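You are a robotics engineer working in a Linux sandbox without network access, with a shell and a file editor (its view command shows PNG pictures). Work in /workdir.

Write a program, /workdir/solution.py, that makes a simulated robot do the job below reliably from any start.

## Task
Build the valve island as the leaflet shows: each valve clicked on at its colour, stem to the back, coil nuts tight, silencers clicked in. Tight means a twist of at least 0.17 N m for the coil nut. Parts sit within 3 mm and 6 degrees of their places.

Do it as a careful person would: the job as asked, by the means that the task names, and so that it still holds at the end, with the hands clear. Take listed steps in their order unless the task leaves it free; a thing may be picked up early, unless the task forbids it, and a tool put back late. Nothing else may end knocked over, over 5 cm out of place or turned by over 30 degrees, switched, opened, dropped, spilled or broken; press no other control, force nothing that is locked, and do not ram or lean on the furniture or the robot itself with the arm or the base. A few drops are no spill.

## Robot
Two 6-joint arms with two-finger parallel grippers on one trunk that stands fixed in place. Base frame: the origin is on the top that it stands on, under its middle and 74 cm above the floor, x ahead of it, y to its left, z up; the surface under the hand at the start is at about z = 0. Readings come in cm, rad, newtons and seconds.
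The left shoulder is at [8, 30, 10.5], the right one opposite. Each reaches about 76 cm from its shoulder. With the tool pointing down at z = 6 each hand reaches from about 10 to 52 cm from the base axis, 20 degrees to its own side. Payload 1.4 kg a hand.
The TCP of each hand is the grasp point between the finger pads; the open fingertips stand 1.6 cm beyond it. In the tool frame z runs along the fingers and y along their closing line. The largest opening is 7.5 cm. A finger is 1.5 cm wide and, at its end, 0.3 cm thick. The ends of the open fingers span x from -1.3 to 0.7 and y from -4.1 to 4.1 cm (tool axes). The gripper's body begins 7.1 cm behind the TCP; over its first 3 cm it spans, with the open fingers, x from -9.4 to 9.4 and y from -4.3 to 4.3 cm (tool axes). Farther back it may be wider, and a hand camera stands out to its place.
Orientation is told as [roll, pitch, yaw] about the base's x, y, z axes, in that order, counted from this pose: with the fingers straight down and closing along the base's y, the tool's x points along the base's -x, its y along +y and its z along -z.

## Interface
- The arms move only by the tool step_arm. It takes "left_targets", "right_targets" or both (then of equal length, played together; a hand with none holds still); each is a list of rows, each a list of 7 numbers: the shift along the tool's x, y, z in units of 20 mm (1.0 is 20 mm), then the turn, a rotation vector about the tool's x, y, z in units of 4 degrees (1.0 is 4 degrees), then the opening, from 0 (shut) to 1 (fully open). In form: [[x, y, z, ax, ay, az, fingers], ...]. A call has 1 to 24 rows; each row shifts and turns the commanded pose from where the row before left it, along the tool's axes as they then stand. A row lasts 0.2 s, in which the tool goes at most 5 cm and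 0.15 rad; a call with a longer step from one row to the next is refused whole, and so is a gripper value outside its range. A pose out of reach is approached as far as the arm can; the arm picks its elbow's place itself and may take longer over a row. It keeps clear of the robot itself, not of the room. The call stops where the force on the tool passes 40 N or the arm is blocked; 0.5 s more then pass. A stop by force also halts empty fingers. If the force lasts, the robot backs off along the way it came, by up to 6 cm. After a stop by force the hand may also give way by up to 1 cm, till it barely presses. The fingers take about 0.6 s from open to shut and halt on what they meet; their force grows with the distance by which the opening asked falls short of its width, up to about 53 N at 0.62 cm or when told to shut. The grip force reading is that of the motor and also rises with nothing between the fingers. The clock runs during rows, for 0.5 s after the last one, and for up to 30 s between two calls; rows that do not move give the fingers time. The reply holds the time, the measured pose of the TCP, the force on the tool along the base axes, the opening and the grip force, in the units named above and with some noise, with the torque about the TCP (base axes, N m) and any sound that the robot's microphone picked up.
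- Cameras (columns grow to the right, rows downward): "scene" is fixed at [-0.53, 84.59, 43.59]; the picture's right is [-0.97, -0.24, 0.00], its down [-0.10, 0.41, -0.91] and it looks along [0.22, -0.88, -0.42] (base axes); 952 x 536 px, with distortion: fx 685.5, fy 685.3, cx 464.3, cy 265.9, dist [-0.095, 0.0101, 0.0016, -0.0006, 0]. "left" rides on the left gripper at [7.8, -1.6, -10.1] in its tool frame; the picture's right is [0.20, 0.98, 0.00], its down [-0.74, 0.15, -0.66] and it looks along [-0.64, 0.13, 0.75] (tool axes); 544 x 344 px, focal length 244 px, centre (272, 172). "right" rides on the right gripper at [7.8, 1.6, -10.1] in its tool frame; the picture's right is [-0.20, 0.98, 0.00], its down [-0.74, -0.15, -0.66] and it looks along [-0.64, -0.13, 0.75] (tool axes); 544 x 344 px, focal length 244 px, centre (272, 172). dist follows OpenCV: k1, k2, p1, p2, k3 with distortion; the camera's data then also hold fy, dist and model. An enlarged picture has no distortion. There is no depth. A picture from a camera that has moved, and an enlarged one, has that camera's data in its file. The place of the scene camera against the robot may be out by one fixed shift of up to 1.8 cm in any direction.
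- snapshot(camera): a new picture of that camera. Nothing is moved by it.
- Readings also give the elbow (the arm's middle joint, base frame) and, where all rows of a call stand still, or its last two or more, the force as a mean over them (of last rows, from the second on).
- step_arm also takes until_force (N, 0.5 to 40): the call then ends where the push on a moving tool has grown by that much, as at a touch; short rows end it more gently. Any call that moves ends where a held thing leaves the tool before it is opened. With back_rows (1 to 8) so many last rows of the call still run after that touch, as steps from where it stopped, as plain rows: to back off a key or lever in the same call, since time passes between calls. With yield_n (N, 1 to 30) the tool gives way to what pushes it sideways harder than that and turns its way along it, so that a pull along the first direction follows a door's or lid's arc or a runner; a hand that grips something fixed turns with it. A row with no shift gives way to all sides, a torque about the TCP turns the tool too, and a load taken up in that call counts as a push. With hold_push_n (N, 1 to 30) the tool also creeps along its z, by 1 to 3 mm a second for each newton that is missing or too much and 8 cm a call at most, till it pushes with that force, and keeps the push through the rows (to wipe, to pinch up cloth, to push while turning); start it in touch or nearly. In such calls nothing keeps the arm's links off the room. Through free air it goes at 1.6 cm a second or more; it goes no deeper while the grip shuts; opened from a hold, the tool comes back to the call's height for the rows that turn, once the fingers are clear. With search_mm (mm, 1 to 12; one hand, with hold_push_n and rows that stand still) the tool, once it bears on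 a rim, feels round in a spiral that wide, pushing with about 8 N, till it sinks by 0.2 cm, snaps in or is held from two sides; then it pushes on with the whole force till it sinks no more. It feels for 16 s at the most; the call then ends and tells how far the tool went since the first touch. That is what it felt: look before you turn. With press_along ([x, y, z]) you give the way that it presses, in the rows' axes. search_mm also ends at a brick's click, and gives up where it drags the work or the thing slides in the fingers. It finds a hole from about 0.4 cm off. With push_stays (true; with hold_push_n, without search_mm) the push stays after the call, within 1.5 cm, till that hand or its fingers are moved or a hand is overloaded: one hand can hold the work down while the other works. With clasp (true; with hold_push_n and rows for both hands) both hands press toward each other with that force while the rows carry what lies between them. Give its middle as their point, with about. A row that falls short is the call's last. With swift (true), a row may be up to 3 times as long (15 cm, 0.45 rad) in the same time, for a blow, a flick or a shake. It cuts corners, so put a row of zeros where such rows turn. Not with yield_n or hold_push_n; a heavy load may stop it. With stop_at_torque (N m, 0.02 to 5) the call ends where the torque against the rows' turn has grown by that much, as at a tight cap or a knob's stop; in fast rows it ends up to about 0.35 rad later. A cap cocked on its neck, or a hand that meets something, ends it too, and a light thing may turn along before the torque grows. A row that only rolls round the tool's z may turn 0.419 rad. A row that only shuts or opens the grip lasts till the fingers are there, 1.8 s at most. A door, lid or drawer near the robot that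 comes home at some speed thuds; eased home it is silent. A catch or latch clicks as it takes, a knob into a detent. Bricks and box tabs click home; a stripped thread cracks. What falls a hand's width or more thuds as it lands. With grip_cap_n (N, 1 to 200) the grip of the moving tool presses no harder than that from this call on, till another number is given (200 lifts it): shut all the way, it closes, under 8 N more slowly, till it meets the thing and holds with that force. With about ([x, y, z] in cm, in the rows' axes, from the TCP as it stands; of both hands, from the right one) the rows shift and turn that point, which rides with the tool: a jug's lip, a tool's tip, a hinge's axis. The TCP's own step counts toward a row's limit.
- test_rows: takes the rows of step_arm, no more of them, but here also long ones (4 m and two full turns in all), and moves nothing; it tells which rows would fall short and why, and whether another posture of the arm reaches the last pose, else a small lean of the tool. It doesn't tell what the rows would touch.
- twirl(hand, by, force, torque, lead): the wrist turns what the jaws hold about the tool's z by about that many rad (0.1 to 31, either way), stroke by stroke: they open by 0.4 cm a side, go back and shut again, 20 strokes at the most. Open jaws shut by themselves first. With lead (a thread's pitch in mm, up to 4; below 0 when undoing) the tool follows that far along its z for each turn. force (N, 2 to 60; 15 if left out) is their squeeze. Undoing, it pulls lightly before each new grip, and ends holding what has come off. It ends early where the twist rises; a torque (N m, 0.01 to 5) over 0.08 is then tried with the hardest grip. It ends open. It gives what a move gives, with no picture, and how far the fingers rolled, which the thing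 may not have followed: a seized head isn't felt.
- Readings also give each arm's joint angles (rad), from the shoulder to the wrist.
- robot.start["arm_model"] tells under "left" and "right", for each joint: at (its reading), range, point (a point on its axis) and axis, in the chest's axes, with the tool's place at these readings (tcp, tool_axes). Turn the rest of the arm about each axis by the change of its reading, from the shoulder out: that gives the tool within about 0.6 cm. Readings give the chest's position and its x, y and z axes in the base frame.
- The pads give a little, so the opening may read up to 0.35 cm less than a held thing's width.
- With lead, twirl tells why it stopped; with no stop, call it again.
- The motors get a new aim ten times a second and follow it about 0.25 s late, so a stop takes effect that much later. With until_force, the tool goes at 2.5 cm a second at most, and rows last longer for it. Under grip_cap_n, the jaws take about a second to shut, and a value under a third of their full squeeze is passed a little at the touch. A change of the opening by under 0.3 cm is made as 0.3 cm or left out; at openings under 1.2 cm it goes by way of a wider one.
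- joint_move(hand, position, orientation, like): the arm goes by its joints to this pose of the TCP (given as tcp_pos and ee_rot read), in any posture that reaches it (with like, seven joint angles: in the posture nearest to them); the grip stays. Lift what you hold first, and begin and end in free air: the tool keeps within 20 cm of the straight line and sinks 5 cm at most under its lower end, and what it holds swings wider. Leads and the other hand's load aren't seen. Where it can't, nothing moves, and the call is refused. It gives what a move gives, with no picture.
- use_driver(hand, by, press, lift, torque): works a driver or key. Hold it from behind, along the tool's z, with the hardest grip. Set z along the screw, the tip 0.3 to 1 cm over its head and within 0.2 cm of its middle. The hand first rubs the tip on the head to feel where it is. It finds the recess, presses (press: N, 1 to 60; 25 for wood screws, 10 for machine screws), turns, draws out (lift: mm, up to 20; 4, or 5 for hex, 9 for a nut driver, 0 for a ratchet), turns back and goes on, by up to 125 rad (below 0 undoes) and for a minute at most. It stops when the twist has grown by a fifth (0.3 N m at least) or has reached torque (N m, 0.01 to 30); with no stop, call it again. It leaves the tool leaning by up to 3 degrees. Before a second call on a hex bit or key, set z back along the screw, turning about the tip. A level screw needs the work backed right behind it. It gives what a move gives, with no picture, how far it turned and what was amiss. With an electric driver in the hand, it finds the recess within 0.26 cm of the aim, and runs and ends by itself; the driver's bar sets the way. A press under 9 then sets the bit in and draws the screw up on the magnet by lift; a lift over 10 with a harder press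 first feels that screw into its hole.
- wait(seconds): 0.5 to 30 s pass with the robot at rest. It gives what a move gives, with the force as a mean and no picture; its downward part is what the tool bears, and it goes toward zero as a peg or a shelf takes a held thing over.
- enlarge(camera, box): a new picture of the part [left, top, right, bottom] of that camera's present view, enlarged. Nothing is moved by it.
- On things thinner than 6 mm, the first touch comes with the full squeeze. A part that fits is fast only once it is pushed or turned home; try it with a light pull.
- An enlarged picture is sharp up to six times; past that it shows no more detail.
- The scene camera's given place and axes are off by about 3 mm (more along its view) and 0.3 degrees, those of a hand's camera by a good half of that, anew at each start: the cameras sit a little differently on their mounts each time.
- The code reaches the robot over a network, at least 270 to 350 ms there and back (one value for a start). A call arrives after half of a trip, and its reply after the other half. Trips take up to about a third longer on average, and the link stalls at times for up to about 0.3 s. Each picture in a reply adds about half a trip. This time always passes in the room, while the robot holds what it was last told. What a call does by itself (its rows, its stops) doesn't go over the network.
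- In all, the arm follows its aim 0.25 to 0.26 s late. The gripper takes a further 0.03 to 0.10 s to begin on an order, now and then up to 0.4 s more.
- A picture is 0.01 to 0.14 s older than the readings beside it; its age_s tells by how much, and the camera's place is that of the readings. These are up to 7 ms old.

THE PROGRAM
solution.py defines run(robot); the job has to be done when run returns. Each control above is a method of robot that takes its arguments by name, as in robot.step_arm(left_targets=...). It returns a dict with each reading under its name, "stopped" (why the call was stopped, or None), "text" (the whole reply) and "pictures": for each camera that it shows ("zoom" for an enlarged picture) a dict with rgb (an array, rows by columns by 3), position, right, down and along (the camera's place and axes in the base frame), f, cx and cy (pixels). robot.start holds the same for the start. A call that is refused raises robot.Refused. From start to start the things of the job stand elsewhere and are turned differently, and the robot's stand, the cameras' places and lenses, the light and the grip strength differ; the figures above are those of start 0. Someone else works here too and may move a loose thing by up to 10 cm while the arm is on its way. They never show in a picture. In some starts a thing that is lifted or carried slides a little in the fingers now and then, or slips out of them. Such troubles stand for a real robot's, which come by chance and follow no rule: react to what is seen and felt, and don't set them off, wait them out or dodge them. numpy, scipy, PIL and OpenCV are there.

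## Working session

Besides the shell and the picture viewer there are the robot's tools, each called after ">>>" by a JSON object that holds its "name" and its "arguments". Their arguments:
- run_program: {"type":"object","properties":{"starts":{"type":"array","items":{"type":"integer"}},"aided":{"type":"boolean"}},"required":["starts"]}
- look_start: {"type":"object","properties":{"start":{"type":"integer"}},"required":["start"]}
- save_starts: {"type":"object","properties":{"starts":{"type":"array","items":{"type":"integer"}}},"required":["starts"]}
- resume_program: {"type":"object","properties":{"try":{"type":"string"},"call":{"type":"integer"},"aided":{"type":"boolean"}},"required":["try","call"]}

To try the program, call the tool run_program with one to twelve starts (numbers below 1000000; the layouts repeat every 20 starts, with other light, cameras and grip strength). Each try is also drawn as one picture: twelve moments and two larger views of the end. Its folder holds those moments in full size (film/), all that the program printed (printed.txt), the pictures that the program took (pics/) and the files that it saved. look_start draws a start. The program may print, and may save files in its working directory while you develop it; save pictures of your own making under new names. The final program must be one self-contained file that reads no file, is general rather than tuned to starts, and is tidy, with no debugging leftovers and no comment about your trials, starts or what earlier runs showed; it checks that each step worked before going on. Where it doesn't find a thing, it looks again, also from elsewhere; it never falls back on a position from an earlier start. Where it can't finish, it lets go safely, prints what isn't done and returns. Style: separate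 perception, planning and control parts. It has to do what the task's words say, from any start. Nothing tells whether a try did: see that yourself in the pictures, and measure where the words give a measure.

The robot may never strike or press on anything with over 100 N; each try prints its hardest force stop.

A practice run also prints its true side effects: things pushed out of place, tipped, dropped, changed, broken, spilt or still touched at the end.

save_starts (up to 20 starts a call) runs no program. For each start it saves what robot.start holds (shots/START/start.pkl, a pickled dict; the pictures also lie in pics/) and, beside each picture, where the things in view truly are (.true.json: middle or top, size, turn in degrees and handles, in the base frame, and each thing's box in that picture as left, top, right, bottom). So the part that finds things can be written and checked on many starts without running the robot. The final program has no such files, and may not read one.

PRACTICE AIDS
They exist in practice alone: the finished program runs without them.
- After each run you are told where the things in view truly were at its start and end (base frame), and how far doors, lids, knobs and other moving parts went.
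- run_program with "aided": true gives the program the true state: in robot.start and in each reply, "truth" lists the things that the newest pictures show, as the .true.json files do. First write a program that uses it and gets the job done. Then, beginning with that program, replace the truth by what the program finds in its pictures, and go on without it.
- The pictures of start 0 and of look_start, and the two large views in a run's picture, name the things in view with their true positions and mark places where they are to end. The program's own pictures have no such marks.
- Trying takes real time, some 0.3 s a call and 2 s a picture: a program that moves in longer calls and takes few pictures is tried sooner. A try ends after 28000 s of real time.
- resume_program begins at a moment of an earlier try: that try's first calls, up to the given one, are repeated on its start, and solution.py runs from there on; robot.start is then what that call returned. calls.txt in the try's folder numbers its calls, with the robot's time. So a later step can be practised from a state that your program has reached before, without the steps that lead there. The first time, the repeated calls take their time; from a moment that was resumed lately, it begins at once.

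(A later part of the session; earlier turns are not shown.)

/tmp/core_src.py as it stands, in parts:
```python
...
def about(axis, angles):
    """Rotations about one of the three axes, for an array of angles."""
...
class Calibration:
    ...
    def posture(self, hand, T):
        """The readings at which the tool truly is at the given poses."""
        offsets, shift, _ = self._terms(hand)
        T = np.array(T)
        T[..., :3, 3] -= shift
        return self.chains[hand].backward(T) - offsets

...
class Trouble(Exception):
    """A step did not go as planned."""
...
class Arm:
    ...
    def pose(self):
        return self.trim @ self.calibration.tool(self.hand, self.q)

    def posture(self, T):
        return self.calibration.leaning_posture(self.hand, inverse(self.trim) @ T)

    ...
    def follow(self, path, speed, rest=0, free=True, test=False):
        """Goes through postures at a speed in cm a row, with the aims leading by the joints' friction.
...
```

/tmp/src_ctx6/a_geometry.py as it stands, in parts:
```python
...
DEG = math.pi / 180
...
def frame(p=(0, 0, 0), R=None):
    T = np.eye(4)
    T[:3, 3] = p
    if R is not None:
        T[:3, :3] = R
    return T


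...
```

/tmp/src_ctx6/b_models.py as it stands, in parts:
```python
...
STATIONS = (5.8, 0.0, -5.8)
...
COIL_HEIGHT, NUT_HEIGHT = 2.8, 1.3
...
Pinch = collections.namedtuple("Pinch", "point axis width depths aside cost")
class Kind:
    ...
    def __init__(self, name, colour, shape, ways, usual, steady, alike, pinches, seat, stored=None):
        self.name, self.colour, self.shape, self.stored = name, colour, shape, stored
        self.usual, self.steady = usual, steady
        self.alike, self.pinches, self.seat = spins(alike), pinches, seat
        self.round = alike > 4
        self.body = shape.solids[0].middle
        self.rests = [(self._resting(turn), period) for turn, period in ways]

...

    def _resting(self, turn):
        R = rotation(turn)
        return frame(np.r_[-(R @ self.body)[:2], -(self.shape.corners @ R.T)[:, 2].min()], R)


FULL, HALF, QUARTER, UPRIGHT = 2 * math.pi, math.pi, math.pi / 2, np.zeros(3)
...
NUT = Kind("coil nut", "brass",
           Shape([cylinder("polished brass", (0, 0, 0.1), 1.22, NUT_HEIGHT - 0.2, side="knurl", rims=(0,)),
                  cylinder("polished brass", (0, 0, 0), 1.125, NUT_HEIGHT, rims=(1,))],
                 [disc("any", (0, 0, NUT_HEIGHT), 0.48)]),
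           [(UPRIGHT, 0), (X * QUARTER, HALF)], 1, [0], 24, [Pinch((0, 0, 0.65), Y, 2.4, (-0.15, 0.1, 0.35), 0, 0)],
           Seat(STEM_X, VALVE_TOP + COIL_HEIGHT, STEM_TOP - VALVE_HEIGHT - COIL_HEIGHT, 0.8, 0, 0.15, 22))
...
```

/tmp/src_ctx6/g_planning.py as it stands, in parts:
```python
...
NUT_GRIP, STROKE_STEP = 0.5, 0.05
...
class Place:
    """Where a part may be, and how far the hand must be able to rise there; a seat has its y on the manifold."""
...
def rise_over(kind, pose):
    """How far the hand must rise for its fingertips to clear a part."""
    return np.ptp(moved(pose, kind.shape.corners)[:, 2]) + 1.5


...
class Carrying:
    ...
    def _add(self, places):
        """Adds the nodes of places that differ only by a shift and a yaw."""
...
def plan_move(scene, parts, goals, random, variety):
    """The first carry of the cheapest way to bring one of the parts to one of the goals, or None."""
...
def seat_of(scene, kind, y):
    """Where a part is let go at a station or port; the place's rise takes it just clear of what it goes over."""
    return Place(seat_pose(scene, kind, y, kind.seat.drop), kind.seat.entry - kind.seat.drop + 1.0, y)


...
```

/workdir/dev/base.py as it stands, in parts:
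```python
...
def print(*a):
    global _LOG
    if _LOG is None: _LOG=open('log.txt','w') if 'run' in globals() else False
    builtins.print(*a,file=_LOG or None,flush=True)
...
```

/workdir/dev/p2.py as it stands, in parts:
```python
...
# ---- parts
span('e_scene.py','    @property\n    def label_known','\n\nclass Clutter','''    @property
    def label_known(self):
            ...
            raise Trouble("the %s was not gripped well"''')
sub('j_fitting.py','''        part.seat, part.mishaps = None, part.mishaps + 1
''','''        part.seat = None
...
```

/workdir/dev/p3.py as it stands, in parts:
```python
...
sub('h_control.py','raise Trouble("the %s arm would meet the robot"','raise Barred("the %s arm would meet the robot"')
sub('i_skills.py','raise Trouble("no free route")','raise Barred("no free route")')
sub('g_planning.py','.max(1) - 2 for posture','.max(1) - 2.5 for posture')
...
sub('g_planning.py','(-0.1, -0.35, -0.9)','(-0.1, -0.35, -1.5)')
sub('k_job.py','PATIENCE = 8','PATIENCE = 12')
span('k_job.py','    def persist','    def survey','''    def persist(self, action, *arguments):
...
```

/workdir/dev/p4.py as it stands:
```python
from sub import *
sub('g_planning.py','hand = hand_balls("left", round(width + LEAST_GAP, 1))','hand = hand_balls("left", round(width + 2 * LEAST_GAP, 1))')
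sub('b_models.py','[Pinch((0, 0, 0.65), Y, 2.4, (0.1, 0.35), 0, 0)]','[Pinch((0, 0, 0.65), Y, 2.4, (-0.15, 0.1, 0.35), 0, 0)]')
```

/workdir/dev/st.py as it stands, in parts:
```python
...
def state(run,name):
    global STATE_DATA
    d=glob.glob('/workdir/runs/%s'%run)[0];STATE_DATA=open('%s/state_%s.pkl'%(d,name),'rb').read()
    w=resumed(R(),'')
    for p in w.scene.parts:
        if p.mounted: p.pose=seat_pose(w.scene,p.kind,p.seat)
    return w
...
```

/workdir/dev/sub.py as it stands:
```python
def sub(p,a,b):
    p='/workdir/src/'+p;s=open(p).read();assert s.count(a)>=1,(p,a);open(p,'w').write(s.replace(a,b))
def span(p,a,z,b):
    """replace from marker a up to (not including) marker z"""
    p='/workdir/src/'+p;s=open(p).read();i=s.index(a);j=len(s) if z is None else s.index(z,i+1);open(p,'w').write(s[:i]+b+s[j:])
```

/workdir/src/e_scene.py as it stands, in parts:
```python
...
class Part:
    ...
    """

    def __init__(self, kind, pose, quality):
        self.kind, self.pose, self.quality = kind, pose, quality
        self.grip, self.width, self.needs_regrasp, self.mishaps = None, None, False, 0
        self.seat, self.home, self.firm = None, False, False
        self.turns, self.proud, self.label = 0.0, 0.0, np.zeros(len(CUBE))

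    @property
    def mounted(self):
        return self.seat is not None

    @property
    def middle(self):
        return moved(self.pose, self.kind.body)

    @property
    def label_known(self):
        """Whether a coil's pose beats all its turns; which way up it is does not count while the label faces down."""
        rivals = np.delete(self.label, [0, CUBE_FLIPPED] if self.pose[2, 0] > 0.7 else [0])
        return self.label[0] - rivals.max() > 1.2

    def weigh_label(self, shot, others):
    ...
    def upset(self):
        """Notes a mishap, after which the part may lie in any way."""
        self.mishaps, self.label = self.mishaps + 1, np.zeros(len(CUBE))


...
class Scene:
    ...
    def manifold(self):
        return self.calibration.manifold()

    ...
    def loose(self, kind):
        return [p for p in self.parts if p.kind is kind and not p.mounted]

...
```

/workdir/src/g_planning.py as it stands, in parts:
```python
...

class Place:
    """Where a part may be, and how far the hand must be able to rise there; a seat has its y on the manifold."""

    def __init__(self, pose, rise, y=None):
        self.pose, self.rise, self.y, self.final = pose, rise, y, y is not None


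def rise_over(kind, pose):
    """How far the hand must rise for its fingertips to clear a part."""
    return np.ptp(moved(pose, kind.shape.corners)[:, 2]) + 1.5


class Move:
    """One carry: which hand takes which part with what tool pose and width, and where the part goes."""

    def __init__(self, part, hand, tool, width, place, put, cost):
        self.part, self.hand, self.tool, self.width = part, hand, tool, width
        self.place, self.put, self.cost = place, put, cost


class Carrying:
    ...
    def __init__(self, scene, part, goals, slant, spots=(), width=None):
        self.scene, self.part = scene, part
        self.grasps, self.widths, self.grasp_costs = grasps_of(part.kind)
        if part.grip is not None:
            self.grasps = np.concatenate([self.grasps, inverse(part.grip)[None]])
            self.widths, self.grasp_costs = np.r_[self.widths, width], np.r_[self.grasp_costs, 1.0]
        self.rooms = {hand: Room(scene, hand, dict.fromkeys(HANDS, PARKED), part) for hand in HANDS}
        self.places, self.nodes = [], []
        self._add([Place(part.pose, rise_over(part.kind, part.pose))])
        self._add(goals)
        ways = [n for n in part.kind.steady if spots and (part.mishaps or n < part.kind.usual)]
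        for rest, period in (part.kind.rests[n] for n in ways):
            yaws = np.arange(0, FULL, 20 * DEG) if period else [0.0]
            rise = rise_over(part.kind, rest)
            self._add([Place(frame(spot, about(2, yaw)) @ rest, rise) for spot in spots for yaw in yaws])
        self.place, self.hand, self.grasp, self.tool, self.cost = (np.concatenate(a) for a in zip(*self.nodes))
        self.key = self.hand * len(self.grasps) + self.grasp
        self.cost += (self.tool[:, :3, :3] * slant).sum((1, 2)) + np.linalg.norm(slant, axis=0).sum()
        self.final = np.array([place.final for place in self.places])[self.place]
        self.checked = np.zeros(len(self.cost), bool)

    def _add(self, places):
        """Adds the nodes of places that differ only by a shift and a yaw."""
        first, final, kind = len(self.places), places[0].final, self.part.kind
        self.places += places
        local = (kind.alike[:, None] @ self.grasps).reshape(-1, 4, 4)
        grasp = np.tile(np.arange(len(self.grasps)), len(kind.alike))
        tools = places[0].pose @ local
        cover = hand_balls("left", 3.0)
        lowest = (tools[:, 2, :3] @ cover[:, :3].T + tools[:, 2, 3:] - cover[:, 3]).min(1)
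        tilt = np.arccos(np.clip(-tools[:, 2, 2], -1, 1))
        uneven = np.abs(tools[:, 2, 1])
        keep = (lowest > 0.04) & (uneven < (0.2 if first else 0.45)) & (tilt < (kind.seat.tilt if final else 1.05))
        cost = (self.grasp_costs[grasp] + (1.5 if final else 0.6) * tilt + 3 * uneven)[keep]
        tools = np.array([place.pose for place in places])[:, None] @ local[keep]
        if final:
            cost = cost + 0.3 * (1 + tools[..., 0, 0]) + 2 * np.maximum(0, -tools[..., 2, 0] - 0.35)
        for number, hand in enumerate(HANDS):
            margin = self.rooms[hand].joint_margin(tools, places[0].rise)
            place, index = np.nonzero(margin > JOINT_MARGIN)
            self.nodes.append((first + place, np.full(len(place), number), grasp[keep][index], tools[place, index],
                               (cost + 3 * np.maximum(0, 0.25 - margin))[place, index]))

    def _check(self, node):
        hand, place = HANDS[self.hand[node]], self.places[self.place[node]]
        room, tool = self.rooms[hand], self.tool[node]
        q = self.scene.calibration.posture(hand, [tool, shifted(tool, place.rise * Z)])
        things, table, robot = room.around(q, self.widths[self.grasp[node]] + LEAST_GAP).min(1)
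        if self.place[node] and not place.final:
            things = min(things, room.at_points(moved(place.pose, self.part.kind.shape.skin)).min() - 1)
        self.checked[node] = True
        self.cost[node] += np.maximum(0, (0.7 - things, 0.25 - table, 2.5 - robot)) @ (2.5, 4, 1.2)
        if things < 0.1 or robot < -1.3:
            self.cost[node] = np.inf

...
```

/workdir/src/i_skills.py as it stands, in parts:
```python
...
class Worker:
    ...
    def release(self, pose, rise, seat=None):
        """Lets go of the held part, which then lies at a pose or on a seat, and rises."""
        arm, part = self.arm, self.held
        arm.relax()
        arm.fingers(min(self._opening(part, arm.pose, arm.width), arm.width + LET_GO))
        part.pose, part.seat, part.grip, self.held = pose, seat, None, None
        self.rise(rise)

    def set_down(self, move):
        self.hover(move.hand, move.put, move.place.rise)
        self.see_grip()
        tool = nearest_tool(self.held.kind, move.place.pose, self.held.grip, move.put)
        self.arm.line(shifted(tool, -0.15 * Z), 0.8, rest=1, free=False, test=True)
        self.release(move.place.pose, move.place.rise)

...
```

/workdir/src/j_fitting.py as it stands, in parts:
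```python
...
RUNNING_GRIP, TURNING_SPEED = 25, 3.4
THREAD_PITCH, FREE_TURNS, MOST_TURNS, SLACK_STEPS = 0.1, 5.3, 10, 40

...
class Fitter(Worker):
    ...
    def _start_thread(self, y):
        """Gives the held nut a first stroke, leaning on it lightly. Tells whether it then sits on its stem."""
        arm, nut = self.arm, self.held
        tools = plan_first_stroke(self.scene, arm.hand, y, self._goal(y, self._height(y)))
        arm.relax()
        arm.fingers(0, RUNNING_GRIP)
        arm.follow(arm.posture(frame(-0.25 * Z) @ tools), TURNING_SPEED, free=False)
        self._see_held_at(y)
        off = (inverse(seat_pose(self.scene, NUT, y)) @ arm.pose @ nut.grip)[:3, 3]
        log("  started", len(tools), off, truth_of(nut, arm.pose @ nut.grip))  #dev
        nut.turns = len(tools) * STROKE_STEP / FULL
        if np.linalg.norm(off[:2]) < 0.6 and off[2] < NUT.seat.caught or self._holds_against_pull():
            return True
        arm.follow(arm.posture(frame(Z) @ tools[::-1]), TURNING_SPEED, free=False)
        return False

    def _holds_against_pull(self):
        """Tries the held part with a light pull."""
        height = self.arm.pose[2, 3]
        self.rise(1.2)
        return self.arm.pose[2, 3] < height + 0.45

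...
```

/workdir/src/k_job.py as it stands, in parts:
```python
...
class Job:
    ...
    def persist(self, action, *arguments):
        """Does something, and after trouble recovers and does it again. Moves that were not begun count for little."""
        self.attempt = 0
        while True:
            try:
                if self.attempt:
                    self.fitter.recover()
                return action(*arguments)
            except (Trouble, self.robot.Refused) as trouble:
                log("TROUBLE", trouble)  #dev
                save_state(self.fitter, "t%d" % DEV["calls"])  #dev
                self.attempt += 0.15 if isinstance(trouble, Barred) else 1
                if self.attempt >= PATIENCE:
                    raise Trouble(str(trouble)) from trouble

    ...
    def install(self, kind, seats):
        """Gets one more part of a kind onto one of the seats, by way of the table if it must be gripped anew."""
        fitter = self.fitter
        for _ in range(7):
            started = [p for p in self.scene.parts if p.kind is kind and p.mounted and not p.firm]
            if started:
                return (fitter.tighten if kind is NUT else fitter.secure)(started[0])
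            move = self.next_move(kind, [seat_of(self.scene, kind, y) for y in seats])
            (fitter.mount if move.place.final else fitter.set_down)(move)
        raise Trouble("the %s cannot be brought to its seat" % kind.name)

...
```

```bash
cd /workdir/dev; cp -r ../src /tmp/src_060; cat > ed.py <<'EOF'
from sub import sub, span
sub('b_models.py', '''[(UPRIGHT, 0), (X * QUARTER, HALF)], 1, [0], 24, [Pinch((0, 0, 0.65), Y, 2.4, (-0.15, 0.1, 0.35), 0, 0)],''',
 '''[(UPRIGHT, 0), (X * QUARTER, HALF), (X * HALF, 0)], 1, range(3), 24,
           [Pinch((0, 0, 0.65), Y, 2.4, (-0.15, 0.1, 0.35), 0, 0)],''')
sub('b_models.py', 'self._resting(turn)', 'self.resting(turn)')
sub('b_models.py', '''    def _resting(self, turn):
''', '''    def resting(self, turn):
        """Its pose after a turn, with its lowest corner on the table and its middle over the origin."""
''')
sub('e_scene.py', '''    @property
    def label_known(self):''', '''    @property
    def overturned(self):
        """Whether it is a nut that stands on its rim or is upside down."""
        return self.kind is NUT and self.pose[2, 2] < 0.5

    @property
    def label_known(self):''')
span('g_planning.py', 'class Place:', 'def rise_over(kind, pose):', '''class Place:
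    """Where a part may be, and how far the hand must be able to rise there.

    A seat has its y on the manifold. A part that is let go aslant settles in another pose.
    """

    def __init__(self, pose, rise, y=None, settled=None):
        self.pose, self.rise, self.y, self.is_seat = pose, rise, y, y is not None
        self.settled = pose if settled is None else settled


''')
sub('g_planning.py', '''class Move:
''', '''def spots_turned(spots):
    return [frame(spot, about(2, yaw)) for spot in spots for yaw in np.arange(0, FULL, 20 * DEG)]


def tipping_places(nut, spots):
    """Where an overturned nut goes next: on its rim, or from there on its foot. It tips the last bit by itself."""
    angle = QUARTER if nut.pose[2, 2] < -0.5 else 0.0
    aslant, settled = NUT.resting(X * (angle + 15 * DEG)), NUT.resting(X * angle)
    return [Place(spot @ aslant, rise_over(NUT, aslant), settled=spot @ settled) for spot in spots_turned(spots)]


class Move:
''')
span('g_planning.py', '''        self._add(goals)
''', '''        self.place, self.hand, self.grasp''', '''        goals = tipping_places(part, spots) if spots and part.overturned else goals
        self._add(goals)
        ways = [n for n in part.kind.steady if spots and (part.mishaps or n < part.kind.usual)]
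        for rest, period in (part.kind.rests[n] for n in ways):
            rise = rise_over(part.kind, rest)
            self._add([Place(spot @ rest, rise) for spot in (spots_turned(spots) if period else map(frame, spots))])
''')
sub('g_planning.py', '''self.final = np.array([place.final for place in self.places])[self.place]''', '''self.final = (self.place > 0) & (self.place <= len(goals))''')
sub('g_planning.py', '''first, final, kind = len(self.places), places[0].final, self.part.kind''', '''first, seats, kind = len(self.places), places[0].is_seat, self.part.kind''')
sub('g_planning.py', '''(kind.seat.tilt if final else 1.05)''', '''(kind.seat.tilt if seats else 1.05)''')
sub('g_planning.py', '''(1.5 if final else 0.6)''', '''(1.5 if seats else 0.6)''')
sub('g_planning.py', '''        if final:
            cost = cost''', '''        if seats:
            cost = cost''')
sub('g_planning.py', '''and not place.final:''', '''and not place.is_seat:''')
sub('k_job.py', 'move.place.final', 'move.place.is_seat')
sub('i_skills.py', 'self.release(move.place.pose, move.place.rise)', 'self.release(move.place.settled, move.place.rise)')
sub('j_fitting.py', '''        nut.turns = len(tools) * STROKE_STEP / FULL
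        if np.linalg.norm(off[:2]) < 0.6 and off[2] < NUT.seat.caught or self._holds_against_pull():
            return True
        arm.follow(arm.posture(frame(Z) @ tools[::-1]), TURNING_SPEED, free=False)
        return False
''', '''        nut.turns, centred = len(tools) * STROKE_STEP / FULL, np.linalg.norm(off[:2]) < 0.6
        if centred and SLID_DOWN < off[2] < NUT.seat.caught or self._holds_against_pull():
            return True
        arm.follow(arm.posture(frame(1.5 * Z) @ tools[::-1]), TURNING_SPEED, free=False)
        if centred and off[2] <= SLID_DOWN:
            nut.grip = nut.grip @ frame(NUT_HEIGHT * Z, about(0, HALF))
            nut.pose = arm.pose @ nut.grip
            nut.upset()
            raise Trouble("a coil nut finds no thread, so it must be upside down")
        return False
''')
sub('j_fitting.py', '''THREAD_PITCH, FREE_TURNS, MOST_TURNS, SLACK_STEPS = 0.1, 5.3, 10, 40''', '''THREAD_PITCH, SLID_DOWN, FREE_TURNS, MOST_TURNS, SLACK_STEPS = 0.1, 0.28, 5.3, 10, 40''')
sub('k_job.py', '''                self.attempt += 0.15''', '''                print("Setback: %s" % trouble)
                self.attempt += 0.15''')
EOF
python ed.py; grep -n "\.final\|_resting" ../src/*.py; grep -n "^def frame" -A6 ../src/a_geometry.py
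cat > n3.py <<'EOF'
from st import *
for run in ('059_start151','059_start146','059_start152','059_start154','059_start145'):
    w=state(run,'p9');sc=w.scene
    goals=[seat_of(sc,NUT,y) for y in STATIONS]
    for nut in sc.loose(NUT):
        keep=nut.pose;nut.mishaps=1
        nut.pose=nut.pose@frame(NUT_HEIGHT*Z,about(0,HALF));out=[]
        for k in range(5):
            t=time.time();m=plan_move(sc,[nut],goals,w.random,0)
            if m is None: out.append('NONE');break
            tl=lambda T:int(math.degrees(math.acos(-T[2,2])))*int(np.sign(-T[2,0]+1e-9))
            out.append('%s %d->%d z%.1f at %s c%.1f %.0fs'%(m.hand[0],tl(m.tool),tl(m.put),m.place.settled[2,2],m.place.pose[:2,3].round(0),m.cost,time.time()-t))
            if m.place.is_seat: break
            nut.pose=m.place.settled
        print(run,keep[:2,3].round(0),' | '.join(out));nut.pose=keep
EOF
python n3.py
```

```text
../src/g_planning.py:246:        self.final = (self.place > 0) & (self.place <= len(goals))
../src/g_planning.py:285:        start, interim = self.place == 0, (self.place > 0) & ~self.final
../src/g_planning.py:286:        putting = np.where(self.final, self.cost, np.inf)
../src/g_planning.py:298:        while not (chain and self.final[chain[-1]]):
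../src/g_planning.py:325:        self.cost[held & self.final] += 20 * self.part.needs_regrasp
49:def frame(p=(0, 0, 0), R=None):
50-    T = np.eye(4)
51-    T[:3, 3] = p
52-    if R is not None:
53-        T[:3, :3] = R
54-    return T
55-
059_start151 [23. 15.] l -30->45 z0.0 at [41. 22.] c2.1 6s | l -30->45 z1.0 at [ 29. -13.] c2.0 3s | r 0->0 z1.0 at [20. -8.] c1.1 3s
059_start151 [28. 22.] l -29->45 z0.0 at [29. -2.] c2.1 4s | r 45->-29 z1.0 at [ 26. -22.] c0.8 2s | r 0->0 z1.0 at [20. -8.] c1.1 3s
059_start151 [12. 10.] r 37->-37 z0.0 at [ 27. -29.] c2.2 8s | r 0->0 z0.0 at [29. -0.] c3.3 2s | r 45->-29 z1.0 at [ 27. -26.] c0.8 2s | r 0->0 z1.0 at [20. -8.] c1.1 2s
059_start146 [22. 20.] l -30->45 z0.0 at [35. 24.] c2.1 5s | l -30->45 z1.0 at [39.  7.] c1.3 3s | l 0->0 z1.0 at [30.  4.] c1.3 3s
059_start146 [13. 12.] r 37->-37 z0.0 at [ 16. -21.] c2.1 7s | l 39->-37 z1.0 at [11.  3.] c3.3 3s | r 0->0 z1.0 at [30. -8.] c1.2 4s
059_start146 [41. 27.] l -29->45 z0.0 at [40. -1.] c2.1 4s | r 45->-29 z1.0 at [ 16. -19.] c0.8 2s | r 0->0 z1.0 at [30. -8.] c1.2 3s
059_start152 [45. 19.] l -29->45 z0.0 at [24. 18.] c2.1 3s | r 45->-29 z1.0 at [ 41. -28.] c0.8 2s | r 0->0 z1.0 at [30. -8.] c1.1 2s
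059_start152 [13. 23.] l -29->45 z0.0 at [20. 18.] c3.2 5s | r 45->-29 z1.0 at [ 14. -18.] c0.8 2s | r 0->0 z1.0 at [30. -8.] c1.1 3s
059_start152 [35. 21.] l -29->45 z0.0 at [ 36. -22.] c2.1 4s | r 0->0 z0.0 at [10. -9.] c3.3 3s | l 45->-29 z1.0 at [39. 23.] c0.8 3s | l 0->0 z1.0 at [30.  3.] c1.2 2s
059_start154 [12. 20.] l -29->45 z0.0 at [41. 39.] c5.0 5s | l -33->45 z1.0 at [41. 38.] c2.4 3s | l 0->0 z1.0 at [30. 19.] c1.0 2s
059_start154 [21. 34.] l -30->45 z0.0 at [40. 22.] c2.1 4s | l -30->45 z1.0 at [41. 38.] c1.0 3s | l 0->0 z1.0 at [30. 19.] c1.0 2s
059_start154 [47. 36.] l 37->-37 z0.0 at [40. 13.] c2.1 3s | r 45->-29 z1.0 at [ 42. -13.] c0.8 2s | r -7->-7 z1.0 at [31.  7.] c2.3 2s
059_start145 [ 3. 16.] l -29->45 z0.0 at [35. -4.] c5.2 5s | r 45->-29 z1.0 at [ 32. -25.] c0.8 2s | r 0->0 z1.0 at [ 26. -13.] c0.9 2s
059_start145 [43. 13.] l -29->45 z0.0 at [14.  1.] c2.1 3s | r 37->-37 z1.0 at [ 35. -18.] c1.1 3s | r 0->0 z1.0 at [ 26. -13.] c0.9 3s
059_start145 [38. 24.] l -30->45 z0.0 at [11. -2.] c1.9 3s | r 39->-37 z1.0 at [35. 11.] c2.3 3s | l 0->0 z1.0 at [26. -2.] c1.3 3s
```

```bash
cd /workdir; ls; ls dev; ls src 2>/dev/null; ls dev/src 2>/dev/null; cat dev/build.sh; diff -q solution.py dev/final_060.py; wc -l solution.py
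```

```text
__pycache__
dev
layouts.txt
pics
runs
shots
solution.py
src
start0
v
a.py
base.py
build.sh
c1.py
cache.py
d1.py
d5.py
d6.py
e0.py
e1.py
e10.py
e11.py
e12.py
e13.py
e14.py
e15.py
e16.py
e17.py
e18.py
e19.py
e2.py
e20.py
e3.py
e4.py
e5.py
e6.py
e7.py
e8.py
e9.py
e90.py
e_settle.py
e_stair.py
e_survey.py
ed.py
f1.py
f2.py
f3.py
final_060.py
final_fallback.py
g1.py
g10.py
g11.py
g12.py
g13.py
g14.py
g15.py
g16.py
g17.py
g2.py
g20.py
g21.py
g22.py
g23.py
g24.py
g3.py
g4.py
g5.py
g6.py
g7.py
g8.py
g9.py
h1.py
h10.py
h2.py
h3.py
h4.py
h5.py
h6.py
h7.py
h8.py
h9.py
k1.pkl
k1.py
k2.py
k3.py
lib.py
logp.py
m.sh
m1.py
m2.py
mont.py
n1.py
n2.py
n3.py
p1.py
p2.py
p3.py
p4.py
plot.py
q1.py
q2.py
q3.py
q4.py
r1.py
rb.sh
reach.py
rp.py
s1.py
s2.py
s3.py
s4.py
s5.py
s6.py
s7.py
s8.py
st.py
sub.py
sum.sh
t.py
t1.py
t2.py
t3.py
t4.py
t5.py
t6.py
t7.py
tune.py
tw.py
why.py
a_geometry.py
b_models.py
c_vision.py
d_detect.py
e_scene.py
f_kinematics.py
g_planning.py
h_control.py
i_skills.py
j_fitting.py
k_job.py
#!/bin/bash
# build.sh: final program.  build.sh extra...: development program with logging and extras
cd /workdir
if [ $# -eq 0 ]; then cat src/[a-z]_*.py | grep -v '#dev$' > solution.py; else cat src/[a-z]_*.py "$@" > solution.py; fi
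python -m py_compile solution.py
2920 solution.py
```

```bash
cd /workdir; diff -ru /tmp/src_060 src | head -400
```

```text
diff -ru /tmp/src_060/b_models.py src/b_models.py
--- /tmp/src_060/b_models.py	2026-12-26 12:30:01.198483421 +0000
+++ src/b_models.py	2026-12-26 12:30:01.221957370 +0000
@@ -111,13 +111,14 @@
         self.alike, self.pinches, self.seat = spins(alike), pinches, seat
         self.round = alike > 4
         self.body = shape.solids[0].middle
-        self.rests = [(self._resting(turn), period) for turn, period in ways]
+        self.rests = [(self.resting(turn), period) for turn, period in ways]
 
     def seated(self, y, above=0.0):
         """Its pose on the manifold at a station or port."""
         return frame((self.seat.x, y, self.seat.z + above))
 
-    def _resting(self, turn):
+    def resting(self, turn):
+        """Its pose after a turn, with its lowest corner on the table and its middle over the origin."""
         R = rotation(turn)
         return frame(np.r_[-(R @ self.body)[:2], -(self.shape.corners @ R.T)[:, 2].min()], R)
 
@@ -150,7 +151,8 @@
            Shape([cylinder("polished brass", (0, 0, 0.1), 1.22, NUT_HEIGHT - 0.2, side="knurl", rims=(0,)),
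                   cylinder("polished brass", (0, 0, 0), 1.125, NUT_HEIGHT, rims=(1,))],
                  [disc("any", (0, 0, NUT_HEIGHT), 0.48)]),
-           [(UPRIGHT, 0), (X * QUARTER, HALF)], 1, [0], 24, [Pinch((0, 0, 0.65), Y, 2.4, (-0.15, 0.1, 0.35), 0, 0)],
+           [(UPRIGHT, 0), (X * QUARTER, HALF), (X * HALF, 0)], 1, range(3), 24,
+           [Pinch((0, 0, 0.65), Y, 2.4, (-0.15, 0.1, 0.35), 0, 0)],
            Seat(STEM_X, VALVE_TOP + COIL_HEIGHT, STEM_TOP - VALVE_HEIGHT - COIL_HEIGHT, 0.8, 0, 0.15, 22))
 SILENCER = Kind("silencer", "orange",
                 Shape([cylinder("sinter", (0, 0, SPIGOT + 0.57), 0.9, SILENCER_HEIGHT - SPIGOT - 0.77),
diff -ru /tmp/src_060/e_scene.py src/e_scene.py
--- /tmp/src_060/e_scene.py	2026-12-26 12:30:01.198528781 +0000
+++ src/e_scene.py	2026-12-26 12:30:01.222107070 +0000
@@ -31,6 +31,11 @@
         return moved(self.pose, self.kind.body)
 
     @property
+    def overturned(self):
+        """Whether it is a nut that stands on its rim or is upside down."""
+        return self.kind is NUT and self.pose[2, 2] < 0.5
+
+    @property
     def label_known(self):
         """Whether a coil's pose beats all its turns; which way up it is does not count while the label faces down."""
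         rivals = np.delete(self.label, [0, CUBE_FLIPPED] if self.pose[2, 0] > 0.7 else [0])
diff -ru /tmp/src_060/g_planning.py src/g_planning.py
--- /tmp/src_060/g_planning.py	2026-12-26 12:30:01.198832581 +0000
+++ src/g_planning.py	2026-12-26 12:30:01.223467730 +0000
@@ -183,10 +183,14 @@
 
 
 class Place:
-    """Where a part may be, and how far the hand must be able to rise there; a seat has its y on the manifold."""
+    """Where a part may be, and how far the hand must be able to rise there.
 
-    def __init__(self, pose, rise, y=None):
-        self.pose, self.rise, self.y, self.final = pose, rise, y, y is not None
+    A seat has its y on the manifold. A part that is let go aslant settles in another pose.
+    """
+
+    def __init__(self, pose, rise, y=None, settled=None):
+        self.pose, self.rise, self.y, self.is_seat = pose, rise, y, y is not None
+        self.settled = pose if settled is None else settled
 
 
 def rise_over(kind, pose):
@@ -194,6 +198,17 @@
     return np.ptp(moved(pose, kind.shape.corners)[:, 2]) + 1.5
 
 
+def spots_turned(spots):
+    return [frame(spot, about(2, yaw)) for spot in spots for yaw in np.arange(0, FULL, 20 * DEG)]
+
+
+def tipping_places(nut, spots):
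+    """Where an overturned nut goes next: on its rim, or from there on its foot. It tips the last bit by itself."""
+    angle = QUARTER if nut.pose[2, 2] < -0.5 else 0.0
+    aslant, settled = NUT.resting(X * (angle + 15 * DEG)), NUT.resting(X * angle)
+    return [Place(spot @ aslant, rise_over(NUT, aslant), settled=spot @ settled) for spot in spots_turned(spots)]
+
+
 class Move:
     """One carry: which hand takes which part with what tool pose and width, and where the part goes."""
 
@@ -219,21 +234,21 @@
         self.rooms = {hand: Room(scene, hand, dict.fromkeys(HANDS, PARKED), part) for hand in HANDS}
         self.places, self.nodes = [], []
         self._add([Place(part.pose, rise_over(part.kind, part.pose))])
+        goals = tipping_places(part, spots) if spots and part.overturned else goals
         self._add(goals)
         ways = [n for n in part.kind.steady if spots and (part.mishaps or n < part.kind.usual)]
         for rest, period in (part.kind.rests[n] for n in ways):
-            yaws = np.arange(0, FULL, 20 * DEG) if period else [0.0]
             rise = rise_over(part.kind, rest)
-            self._add([Place(frame(spot, about(2, yaw)) @ rest, rise) for spot in spots for yaw in yaws])
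+            self._add([Place(spot @ rest, rise) for spot in (spots_turned(spots) if period else map(frame, spots))])
         self.place, self.hand, self.grasp, self.tool, self.cost = (np.concatenate(a) for a in zip(*self.nodes))
         self.key = self.hand * len(self.grasps) + self.grasp
         self.cost += (self.tool[:, :3, :3] * slant).sum((1, 2)) + np.linalg.norm(slant, axis=0).sum()
-        self.final = np.array([place.final for place in self.places])[self.place]
+        self.final = (self.place > 0) & (self.place <= len(goals))
         self.checked = np.zeros(len(self.cost), bool)
 
     def _add(self, places):
         """Adds the nodes of places that differ only by a shift and a yaw."""
-        first, final, kind = len(self.places), places[0].final, self.part.kind
+        first, seats, kind = len(self.places), places[0].is_seat, self.part.kind
         self.places += places
         local = (kind.alike[:, None] @ self.grasps).reshape(-1, 4, 4)
         grasp = np.tile(np.arange(len(self.grasps)), len(kind.alike))
@@ -242,10 +257,10 @@
         lowest = (tools[:, 2, :3] @ cover[:, :3].T + tools[:, 2, 3:] - cover[:, 3]).min(1)
         tilt = np.arccos(np.clip(-tools[:, 2, 2], -1, 1))
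         uneven = np.abs(tools[:, 2, 1])
-        keep = (lowest > 0.04) & (uneven < (0.2 if first else 0.45)) & (tilt < (kind.seat.tilt if final else 1.05))
-        cost = (self.grasp_costs[grasp] + (1.5 if final else 0.6) * tilt + 3 * uneven)[keep]
+        keep = (lowest > 0.04) & (uneven < (0.2 if first else 0.45)) & (tilt < (kind.seat.tilt if seats else 1.05))
+        cost = (self.grasp_costs[grasp] + (1.5 if seats else 0.6) * tilt + 3 * uneven)[keep]
         tools = np.array([place.pose for place in places])[:, None] @ local[keep]
-        if final:
+        if seats:
             cost = cost + 0.3 * (1 + tools[..., 0, 0]) + 2 * np.maximum(0, -tools[..., 2, 0] - 0.35)
         for number, hand in enumerate(HANDS):
             margin = self.rooms[hand].joint_margin(tools, places[0].rise)
@@ -258,7 +273,7 @@
         room, tool = self.rooms[hand], self.tool[node]
         q = self.scene.calibration.posture(hand, [tool, shifted(tool, place.rise * Z)])
         things, table, robot = room.around(q, self.widths[self.grasp[node]] + LEAST_GAP).min(1)
-        if self.place[node] and not place.final:
+        if self.place[node] and not place.is_seat:
             things = min(things, room.at_points(moved(place.pose, self.part.kind.shape.skin)).min() - 1)
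         self.checked[node] = True
         self.cost[node] += np.maximum(0, (0.7 - things, 0.25 - table, 2.5 - robot)) @ (2.5, 4, 1.2)
diff -ru /tmp/src_060/i_skills.py src/i_skills.py
--- /tmp/src_060/i_skills.py	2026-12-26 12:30:01.198751051 +0000
+++ src/i_skills.py	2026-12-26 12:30:01.223821790 +0000
@@ -246,7 +246,7 @@
         self.see_grip()
         tool = nearest_tool(self.held.kind, move.place.pose, self.held.grip, move.put)
         self.arm.line(shifted(tool, -0.15 * Z), 0.8, rest=1, free=False, test=True)
-        self.release(move.place.pose, move.place.rise)
+        self.release(move.place.settled, move.place.rise)
 
     def lay_down(self):
         """Gets rid of the held part without dropping it."""
diff -ru /tmp/src_060/j_fitting.py src/j_fitting.py
--- /tmp/src_060/j_fitting.py	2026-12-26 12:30:01.198886751 +0000
+++ src/j_fitting.py	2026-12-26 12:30:01.224008290 +0000
@@ -9,7 +9,7 @@
 PLACE_SHIFT, PLACE_TURN = 0.3, 6 * DEG
 STRADDLE, WIDE_OF_COIL, WIDE_OF_NUT = 1.8, 4.4, 5.2
 RUNNING_GRIP, TURNING_SPEED = 25, 3.4
-THREAD_PITCH, FREE_TURNS, MOST_TURNS, SLACK_STEPS = 0.1, 5.3, 10, 40
+THREAD_PITCH, SLID_DOWN, FREE_TURNS, MOST_TURNS, SLACK_STEPS = 0.1, 0.28, 5.3, 10, 40
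 
 
 class TwistGauge:
@@ -253,10 +253,15 @@
         self._see_held_at(y)
         off = (inverse(seat_pose(self.scene, NUT, y)) @ arm.pose @ nut.grip)[:3, 3]
         log("  started", len(tools), off, truth_of(nut, arm.pose @ nut.grip))  #dev
-        nut.turns = len(tools) * STROKE_STEP / FULL
-        if np.linalg.norm(off[:2]) < 0.6 and off[2] < NUT.seat.caught or self._holds_against_pull():
+        nut.turns, centred = len(tools) * STROKE_STEP / FULL, np.linalg.norm(off[:2]) < 0.6
+        if centred and SLID_DOWN < off[2] < NUT.seat.caught or self._holds_against_pull():
             return True
-        arm.follow(arm.posture(frame(Z) @ tools[::-1]), TURNING_SPEED, free=False)
+        arm.follow(arm.posture(frame(1.5 * Z) @ tools[::-1]), TURNING_SPEED, free=False)
+        if centred and off[2] <= SLID_DOWN:
+            nut.grip = nut.grip @ frame(NUT_HEIGHT * Z, about(0, HALF))
+            nut.pose = arm.pose @ nut.grip
+            nut.upset()
+            raise Trouble("a coil nut finds no thread, so it must be upside down")
         return False
 
     def _holds_against_pull(self):
diff -ru /tmp/src_060/k_job.py src/k_job.py
--- /tmp/src_060/k_job.py	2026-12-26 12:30:01.198787891 +0000
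+++ src/k_job.py	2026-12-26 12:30:01.224073710 +0000
@@ -40,6 +40,7 @@
             except (Trouble, self.robot.Refused) as trouble:
                 log("TROUBLE", trouble)  #dev
                 save_state(self.fitter, "t%d" % DEV["calls"])  #dev
+                print("Setback: %s" % trouble)
                 self.attempt += 0.15 if isinstance(trouble, Barred) else 1
                 if self.attempt >= PATIENCE:
                     raise Trouble(str(trouble)) from trouble
@@ -76,7 +77,7 @@
             if started:
                 return (fitter.tighten if kind is NUT else fitter.secure)(started[0])
             move = self.next_move(kind, [seat_of(self.scene, kind, y) for y in seats])
-            (fitter.mount if move.place.final else fitter.set_down)(move)
+            (fitter.mount if move.place.is_seat else fitter.set_down)(move)
         raise Trouble("the %s cannot be brought to its seat" % kind.name)
 
     def build(self):
```

```bash
cd /workdir; cat src/k_job.py; cat dev/logp.py
```

```text
# ======================================================================================
# The job
# ======================================================================================

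PATIENCE = 12


class Job:
    """Takes the leaflet's steps in their order, and tries each again after trouble."""

    def __init__(self, robot):
        self.robot, self.fitter = robot, Fitter(robot)
        self.scene, self.attempt = self.fitter.scene, 0

    def steps(self):
        """Each kind of part with the seats that it goes on."""
        valves = [(VALVES[colour], (y,)) for colour, y in zip(self.scene.colours, STATIONS)]
        return [(GASKET, STATIONS), *valves, (COIL, STATIONS), (NUT, STATIONS), (SILENCER, PORTS)]

    def open_seats(self, kind, seats):
        return [y for y in seats if not any(p.kind is kind and p.seat == y and p.firm for p in self.scene.parts)]

    def undone(self):
        """What is left to do, in words."""
        if self.scene.colours is None:
            return ["everything"]
        counts = [(len(self.open_seats(kind, seats)), kind.name) for kind, seats in self.steps()]
        return ["%d x %s" % (count, name) for count, name in counts if count]

    def persist(self, action, *arguments):
        """Does something, and after trouble recovers and does it again. Moves that were not begun count for little."""
        self.attempt = 0
        while True:
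            try:
                if self.attempt:
                    self.fitter.recover()
                return action(*arguments)
            except (Trouble, self.robot.Refused) as trouble:
                log("TROUBLE", trouble)  #dev
                save_state(self.fitter, "t%d" % DEV["calls"])  #dev
                print("Setback: %s" % trouble)
                self.attempt += 0.15 if isinstance(trouble, Barred) else 1
                if self.attempt >= PATIENCE:
                    raise Trouble(str(trouble)) from trouble

    def survey(self):
        self.fitter.survey(0.15 if self.attempt else 0.0, 2 if self.attempt < 2 else 1)

    def next_move(self, kind, goals):
        """Has a hand take a part, unless one is held, and tells where that part goes."""
        fitter, scene = self.fitter, self.scene
        move = None
        if fitter.held is None:
            if not scene.loose(kind) or kind in scene.last_seen:
                fitter.find(kind)
            for coil in scene.loose(kind) if kind is COIL else ():
                fitter.read_label(coil, fitter.locate)
            move = plan_move(scene, scene.loose(kind), goals, fitter.random, np.clip(self.attempt - 1, 0, 3))
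            if move is None:
                fitter.look_round(scene.loose(kind))
                raise Trouble("no %s can be gripped" % kind.name)
            fitter.take(move)
            move = None if move.part.needs_regrasp else adapted(scene, move)
        move = move or plan_held(scene, fitter.held, fitter.arm.hand, fitter.arm.width, goals, fitter.random)
        if move is None:
            fitter.lay_down()
            raise Trouble("the %s cannot be mounted from its grip" % kind.name)
        return move

    def install(self, kind, seats):
        """Gets one more part of a kind onto one of the seats, by way of the table if it must be gripped anew."""
        fitter = self.fitter
        for _ in range(7):
            started = [p for p in self.scene.parts if p.kind is kind and p.mounted and not p.firm]
            if started:
                return (fitter.tighten if kind is NUT else fitter.secure)(started[0])
            move = self.next_move(kind, [seat_of(self.scene, kind, y) for y in seats])
            (fitter.mount if move.place.is_seat else fitter.set_down)(move)
        raise Trouble("the %s cannot be brought to its seat" % kind.name)

    def build(self):
        """Builds the island. Returns the faults that a last look at it shows."""
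        self.persist(self.fitter.measure_fingers)
        self.persist(self.survey)
        save_state(self.fitter, "survey")  #dev
        for kind, seats in self.steps():
            while left := self.open_seats(kind, seats):
                self.persist(self.install, kind, left)
                save_state(self.fitter, "p%d" % sum(p.mounted for p in self.scene.parts))  #dev
        return self.persist(self.fitter.review)

    def withdraw(self):
        """Lays down what is held, and takes the hands clear."""
        if self.fitter.held is not None:
            self.fitter.recover()
        if self.fitter.held is not None:
            self.fitter.lay_down()
        self.fitter.park()


def run(robot):
    job = Job(robot)
    try:
        faults = job.build()
    except Trouble as trouble:
        faults = [str(trouble)]
    try:
        job.persist(job.withdraw)
    except Trouble as trouble:
        faults.append("the hands are not clear: %s" % trouble)
    faults += ["not mounted: " + left for left in job.undone()]
    print("Not done: " + "; ".join(faults) if faults else "The valve island is built.")

import builtins,pickle,time,os
np.set_printoptions(precision=2,suppress=True,linewidth=170)
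_LOG=open('log.txt','w');_T0=time.time();DEV=dict(n=0,truth=[],robot=None,calls=0,time=0)
def log(*a): builtins.print('[%d c%d p%d]'%(DEV['time'],DEV['calls'],DEV['n']),*a,file=_LOG,flush=True)
DUMP=True
_init=Scene.__init__
def _spy_init(self,*a): _init(self,*a);DEV['scene']=self
Scene.__init__=_spy_init
class Spy:
    def __init__(s,r): s._r=r;s.start=r.start;s.Refused=r.Refused;DEV['robot']=s
    def __getattr__(s,n):
        f=getattr(s._r,n)
        def g(**k):
            DEV['calls']+=1;r=f(**k);DEV['time']=r.get('time_s',DEV['time'])
            if r.get('pictures'): DEV['truth']=r.get('truth') or []
            if r.get('stopped'): log('   STOPPED',n,r['stopped'])
            for l in r['text'].split('\n'):
                if n=="twirl" and not l.startswith(("left_","right_","chest","time")) or "heard" in l.lower() or 'click' in l or 'thud' in l or ('reach' in l and 'every row' not in l): log('   TEXT',l[:200])
            return r
        return g
def keep(shot,picture):
    DEV['n']+=1;shot.n=DEV['n'];shot.fits=[];shot.truth=DEV['truth'];shot.picture=picture
_NAMES={'black gasket':'gasket','solenoid coil':'coil'}
def truth_of(part,pose=None):
    c=moved(part.pose if pose is None else pose,part.kind.shape.middle)
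    o=[o for o in DEV['truth'] if _NAMES.get(o['name'],o['name'])==part.kind.name]
    if not o: return ''
    o=min(o,key=lambda o:np.linalg.norm(c-o['centre']))
    return 'TRUTH %s yaw %s tilt %s err %s'%(o['centre'],o['yaw'],o['tilt'],c-o['centre'])
def show(shot,fit,name='manifold'):
    if not hasattr(shot,'n'): return
    if DUMP: pickle.dump(dict(n=shot.n,pic={**shot.picture,'rgb':cv2.imencode('.png',shot.picture['rgb'])[1]},balance=shot.view.balance,camera=shot.camera,tool=shot.tool,width=shot.width,name=name,pose=fit.pose,q=fit.quality,
        colours=DEV['scene'].colours,manifold=DEV['scene'].manifold,parts=[(p.kind.name,p.pose if p.grip is None else shot.tool@p.grip) for p in DEV['scene'].parts]),open('fits.pkl','ab'))
    view=shot.view;shot.fits.append(fit)
    im=np.clip(view.rgb*view.balance,0,255).astype(np.uint8)[:,:,::-1].copy()
    for f in shot.fits:
        e=f.edges
        if e is None: continue
        px=view.project(moved(inverse(e.camera)@f.pose,e.points));w=e.nearest(e.linearised(f.pose)[0],1.5)[1]
        for p,k in zip(px,w): cv2.circle(im,(int((p[0]-.5)*16),int((p[1]-.5)*16)),12,(0,255,0) if k>.4 else (255,0,255),-1,cv2.LINE_AA,4)
    cv2.imwrite('f%03d.jpg'%shot.n,im[::-1,::-1],[1,90])
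def save_state(w,name):
    sc=w.scene
    pickle.dump(dict(calls=DEV['calls'],n=DEV['n'],cal=w.calibration.__dict__|{'chains':{h:c.__dict__ for h,c in w.calibration.chains.items()}},hand=w.arm.hand,last=[(k.name,v) for k,v in sc.last_seen.items()],colours=sc.colours,rack=sc.rack,unseen=np.packbits(sc.clutter.unseen),balance=w.balance,
        parts=[p.__dict__|{'kind':p.kind.name} for p in sc.parts],arms={h:{k:v for k,v in a.__dict__.items() if k in('opening','in_step','aim','q','width')}|{'fr':a.friction.__dict__} for h,a in w.arms.items()},
        lens={h:{k:v for k,v in w.lenses[h].items()} for h in HANDS}),open('state_%s.pkl'%name,'wb'))
    log('STATE',name)
def load_state(w,data):
    c=pickle.loads(data);sc=w.scene
    for h,d in c['cal'].pop('chains').items(): w.calibration.chains[h].__dict__.update(d)
    w.calibration.__dict__.update(c['cal']);sc.colours=c['colours'];sc.manifold_shape=manifold_shape(sc.colours);sc.rack=c['rack']
    sc.clutter.unseen=np.unpackbits(c['unseen'])[:sc.clutter.unseen.size].reshape(sc.clutter.unseen.shape)>0;w.balance=c['balance'];w.lenses=c['lens']
    K={k.name:k for k in NEEDED}
    for d in c['parts']:
        p=Part(K[d['kind']],None,0);m=d.pop('mounted',False);p.__dict__.update(d);p.firm=d.get("firm",d.get("tight") and d.get("seat") is not None);p.seat=min(STATIONS,key=lambda y:abs(y-(inverse(sc.manifold)@p.pose)[1,3])) if m else p.seat;p.kind=K[d['kind']];p.label=np.r_[p.label,[-9.]*(24-len(p.label))];sc.parts.append(p)
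        if p.grip is not None: w.held=p
    for h,d in c['arms'].items(): w.arms[h].friction.__dict__.update(d.pop('fr'));w.arms[h].__dict__.update(d)
    w.arm=w.arms[c.get('hand',max(HANDS,key=lambda h:np.abs(w.arms[h].q-PARKED).max()))];sc.last_seen={K[k]:v for k,v in c.get('last',[])}
    DEV['calls']=c['calls'];DEV['n']=c['n']
def resumed(robot,path):
    import copy
    data=STATE_DATA
    w=Fitter.__new__(Fitter);w.robot=robot=Spy(robot);cal=w.calibration=Calibration.__new__(Calibration);cal.chains={h:Chain.__new__(Chain) for h in HANDS}
    w.scene=Scene(cal);w.random=np.random.default_rng(0);w.held=None;w.arms={};w.gauges=collections.defaultdict(TwistGauge);w.squarings=collections.Counter();w.measure_fingers=lambda:None
    for h in HANDS:
        a=w.arms[h]=Arm.__new__(Arm);a.robot=robot;a.hand=h;a.calibration=cal;a.chain=cal.chains[h];a.friction=Friction();a.clicked=False;a.trim=np.eye(4);a.reply=robot.start;a.twist=0
    load_state(w,data);return w
def err(w,arm,seat):
    P=arm.pose@w.held.grip;T=nearest_tool(w.held.kind,seat,w.held.grip,arm.pose)@w.held.grip
    return to_step(inverse(T)@P)*(1,1,1,57,57,57)*([1]*6 if T[0,0]>0 else [-1,-1,1,-1,-1,1])

_run=run
_Job_init=Job.__init__
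def _job_init(self,robot):
    if 'STATE_DATA' in globals():
        self.fitter=resumed(robot._r,'');self.robot=self.fitter.robot;self.scene=self.fitter.scene;self.attempt=0
        self.survey=lambda:None
        if 'prepare' in globals(): prepare(self)
    else: _Job_init(self,robot)
Job.__init__=_job_init
def run(robot):
    _run(Spy(robot))
    log('END','real %d s'%(time.time()-_T0),'cpu %d'%time.process_time())
```

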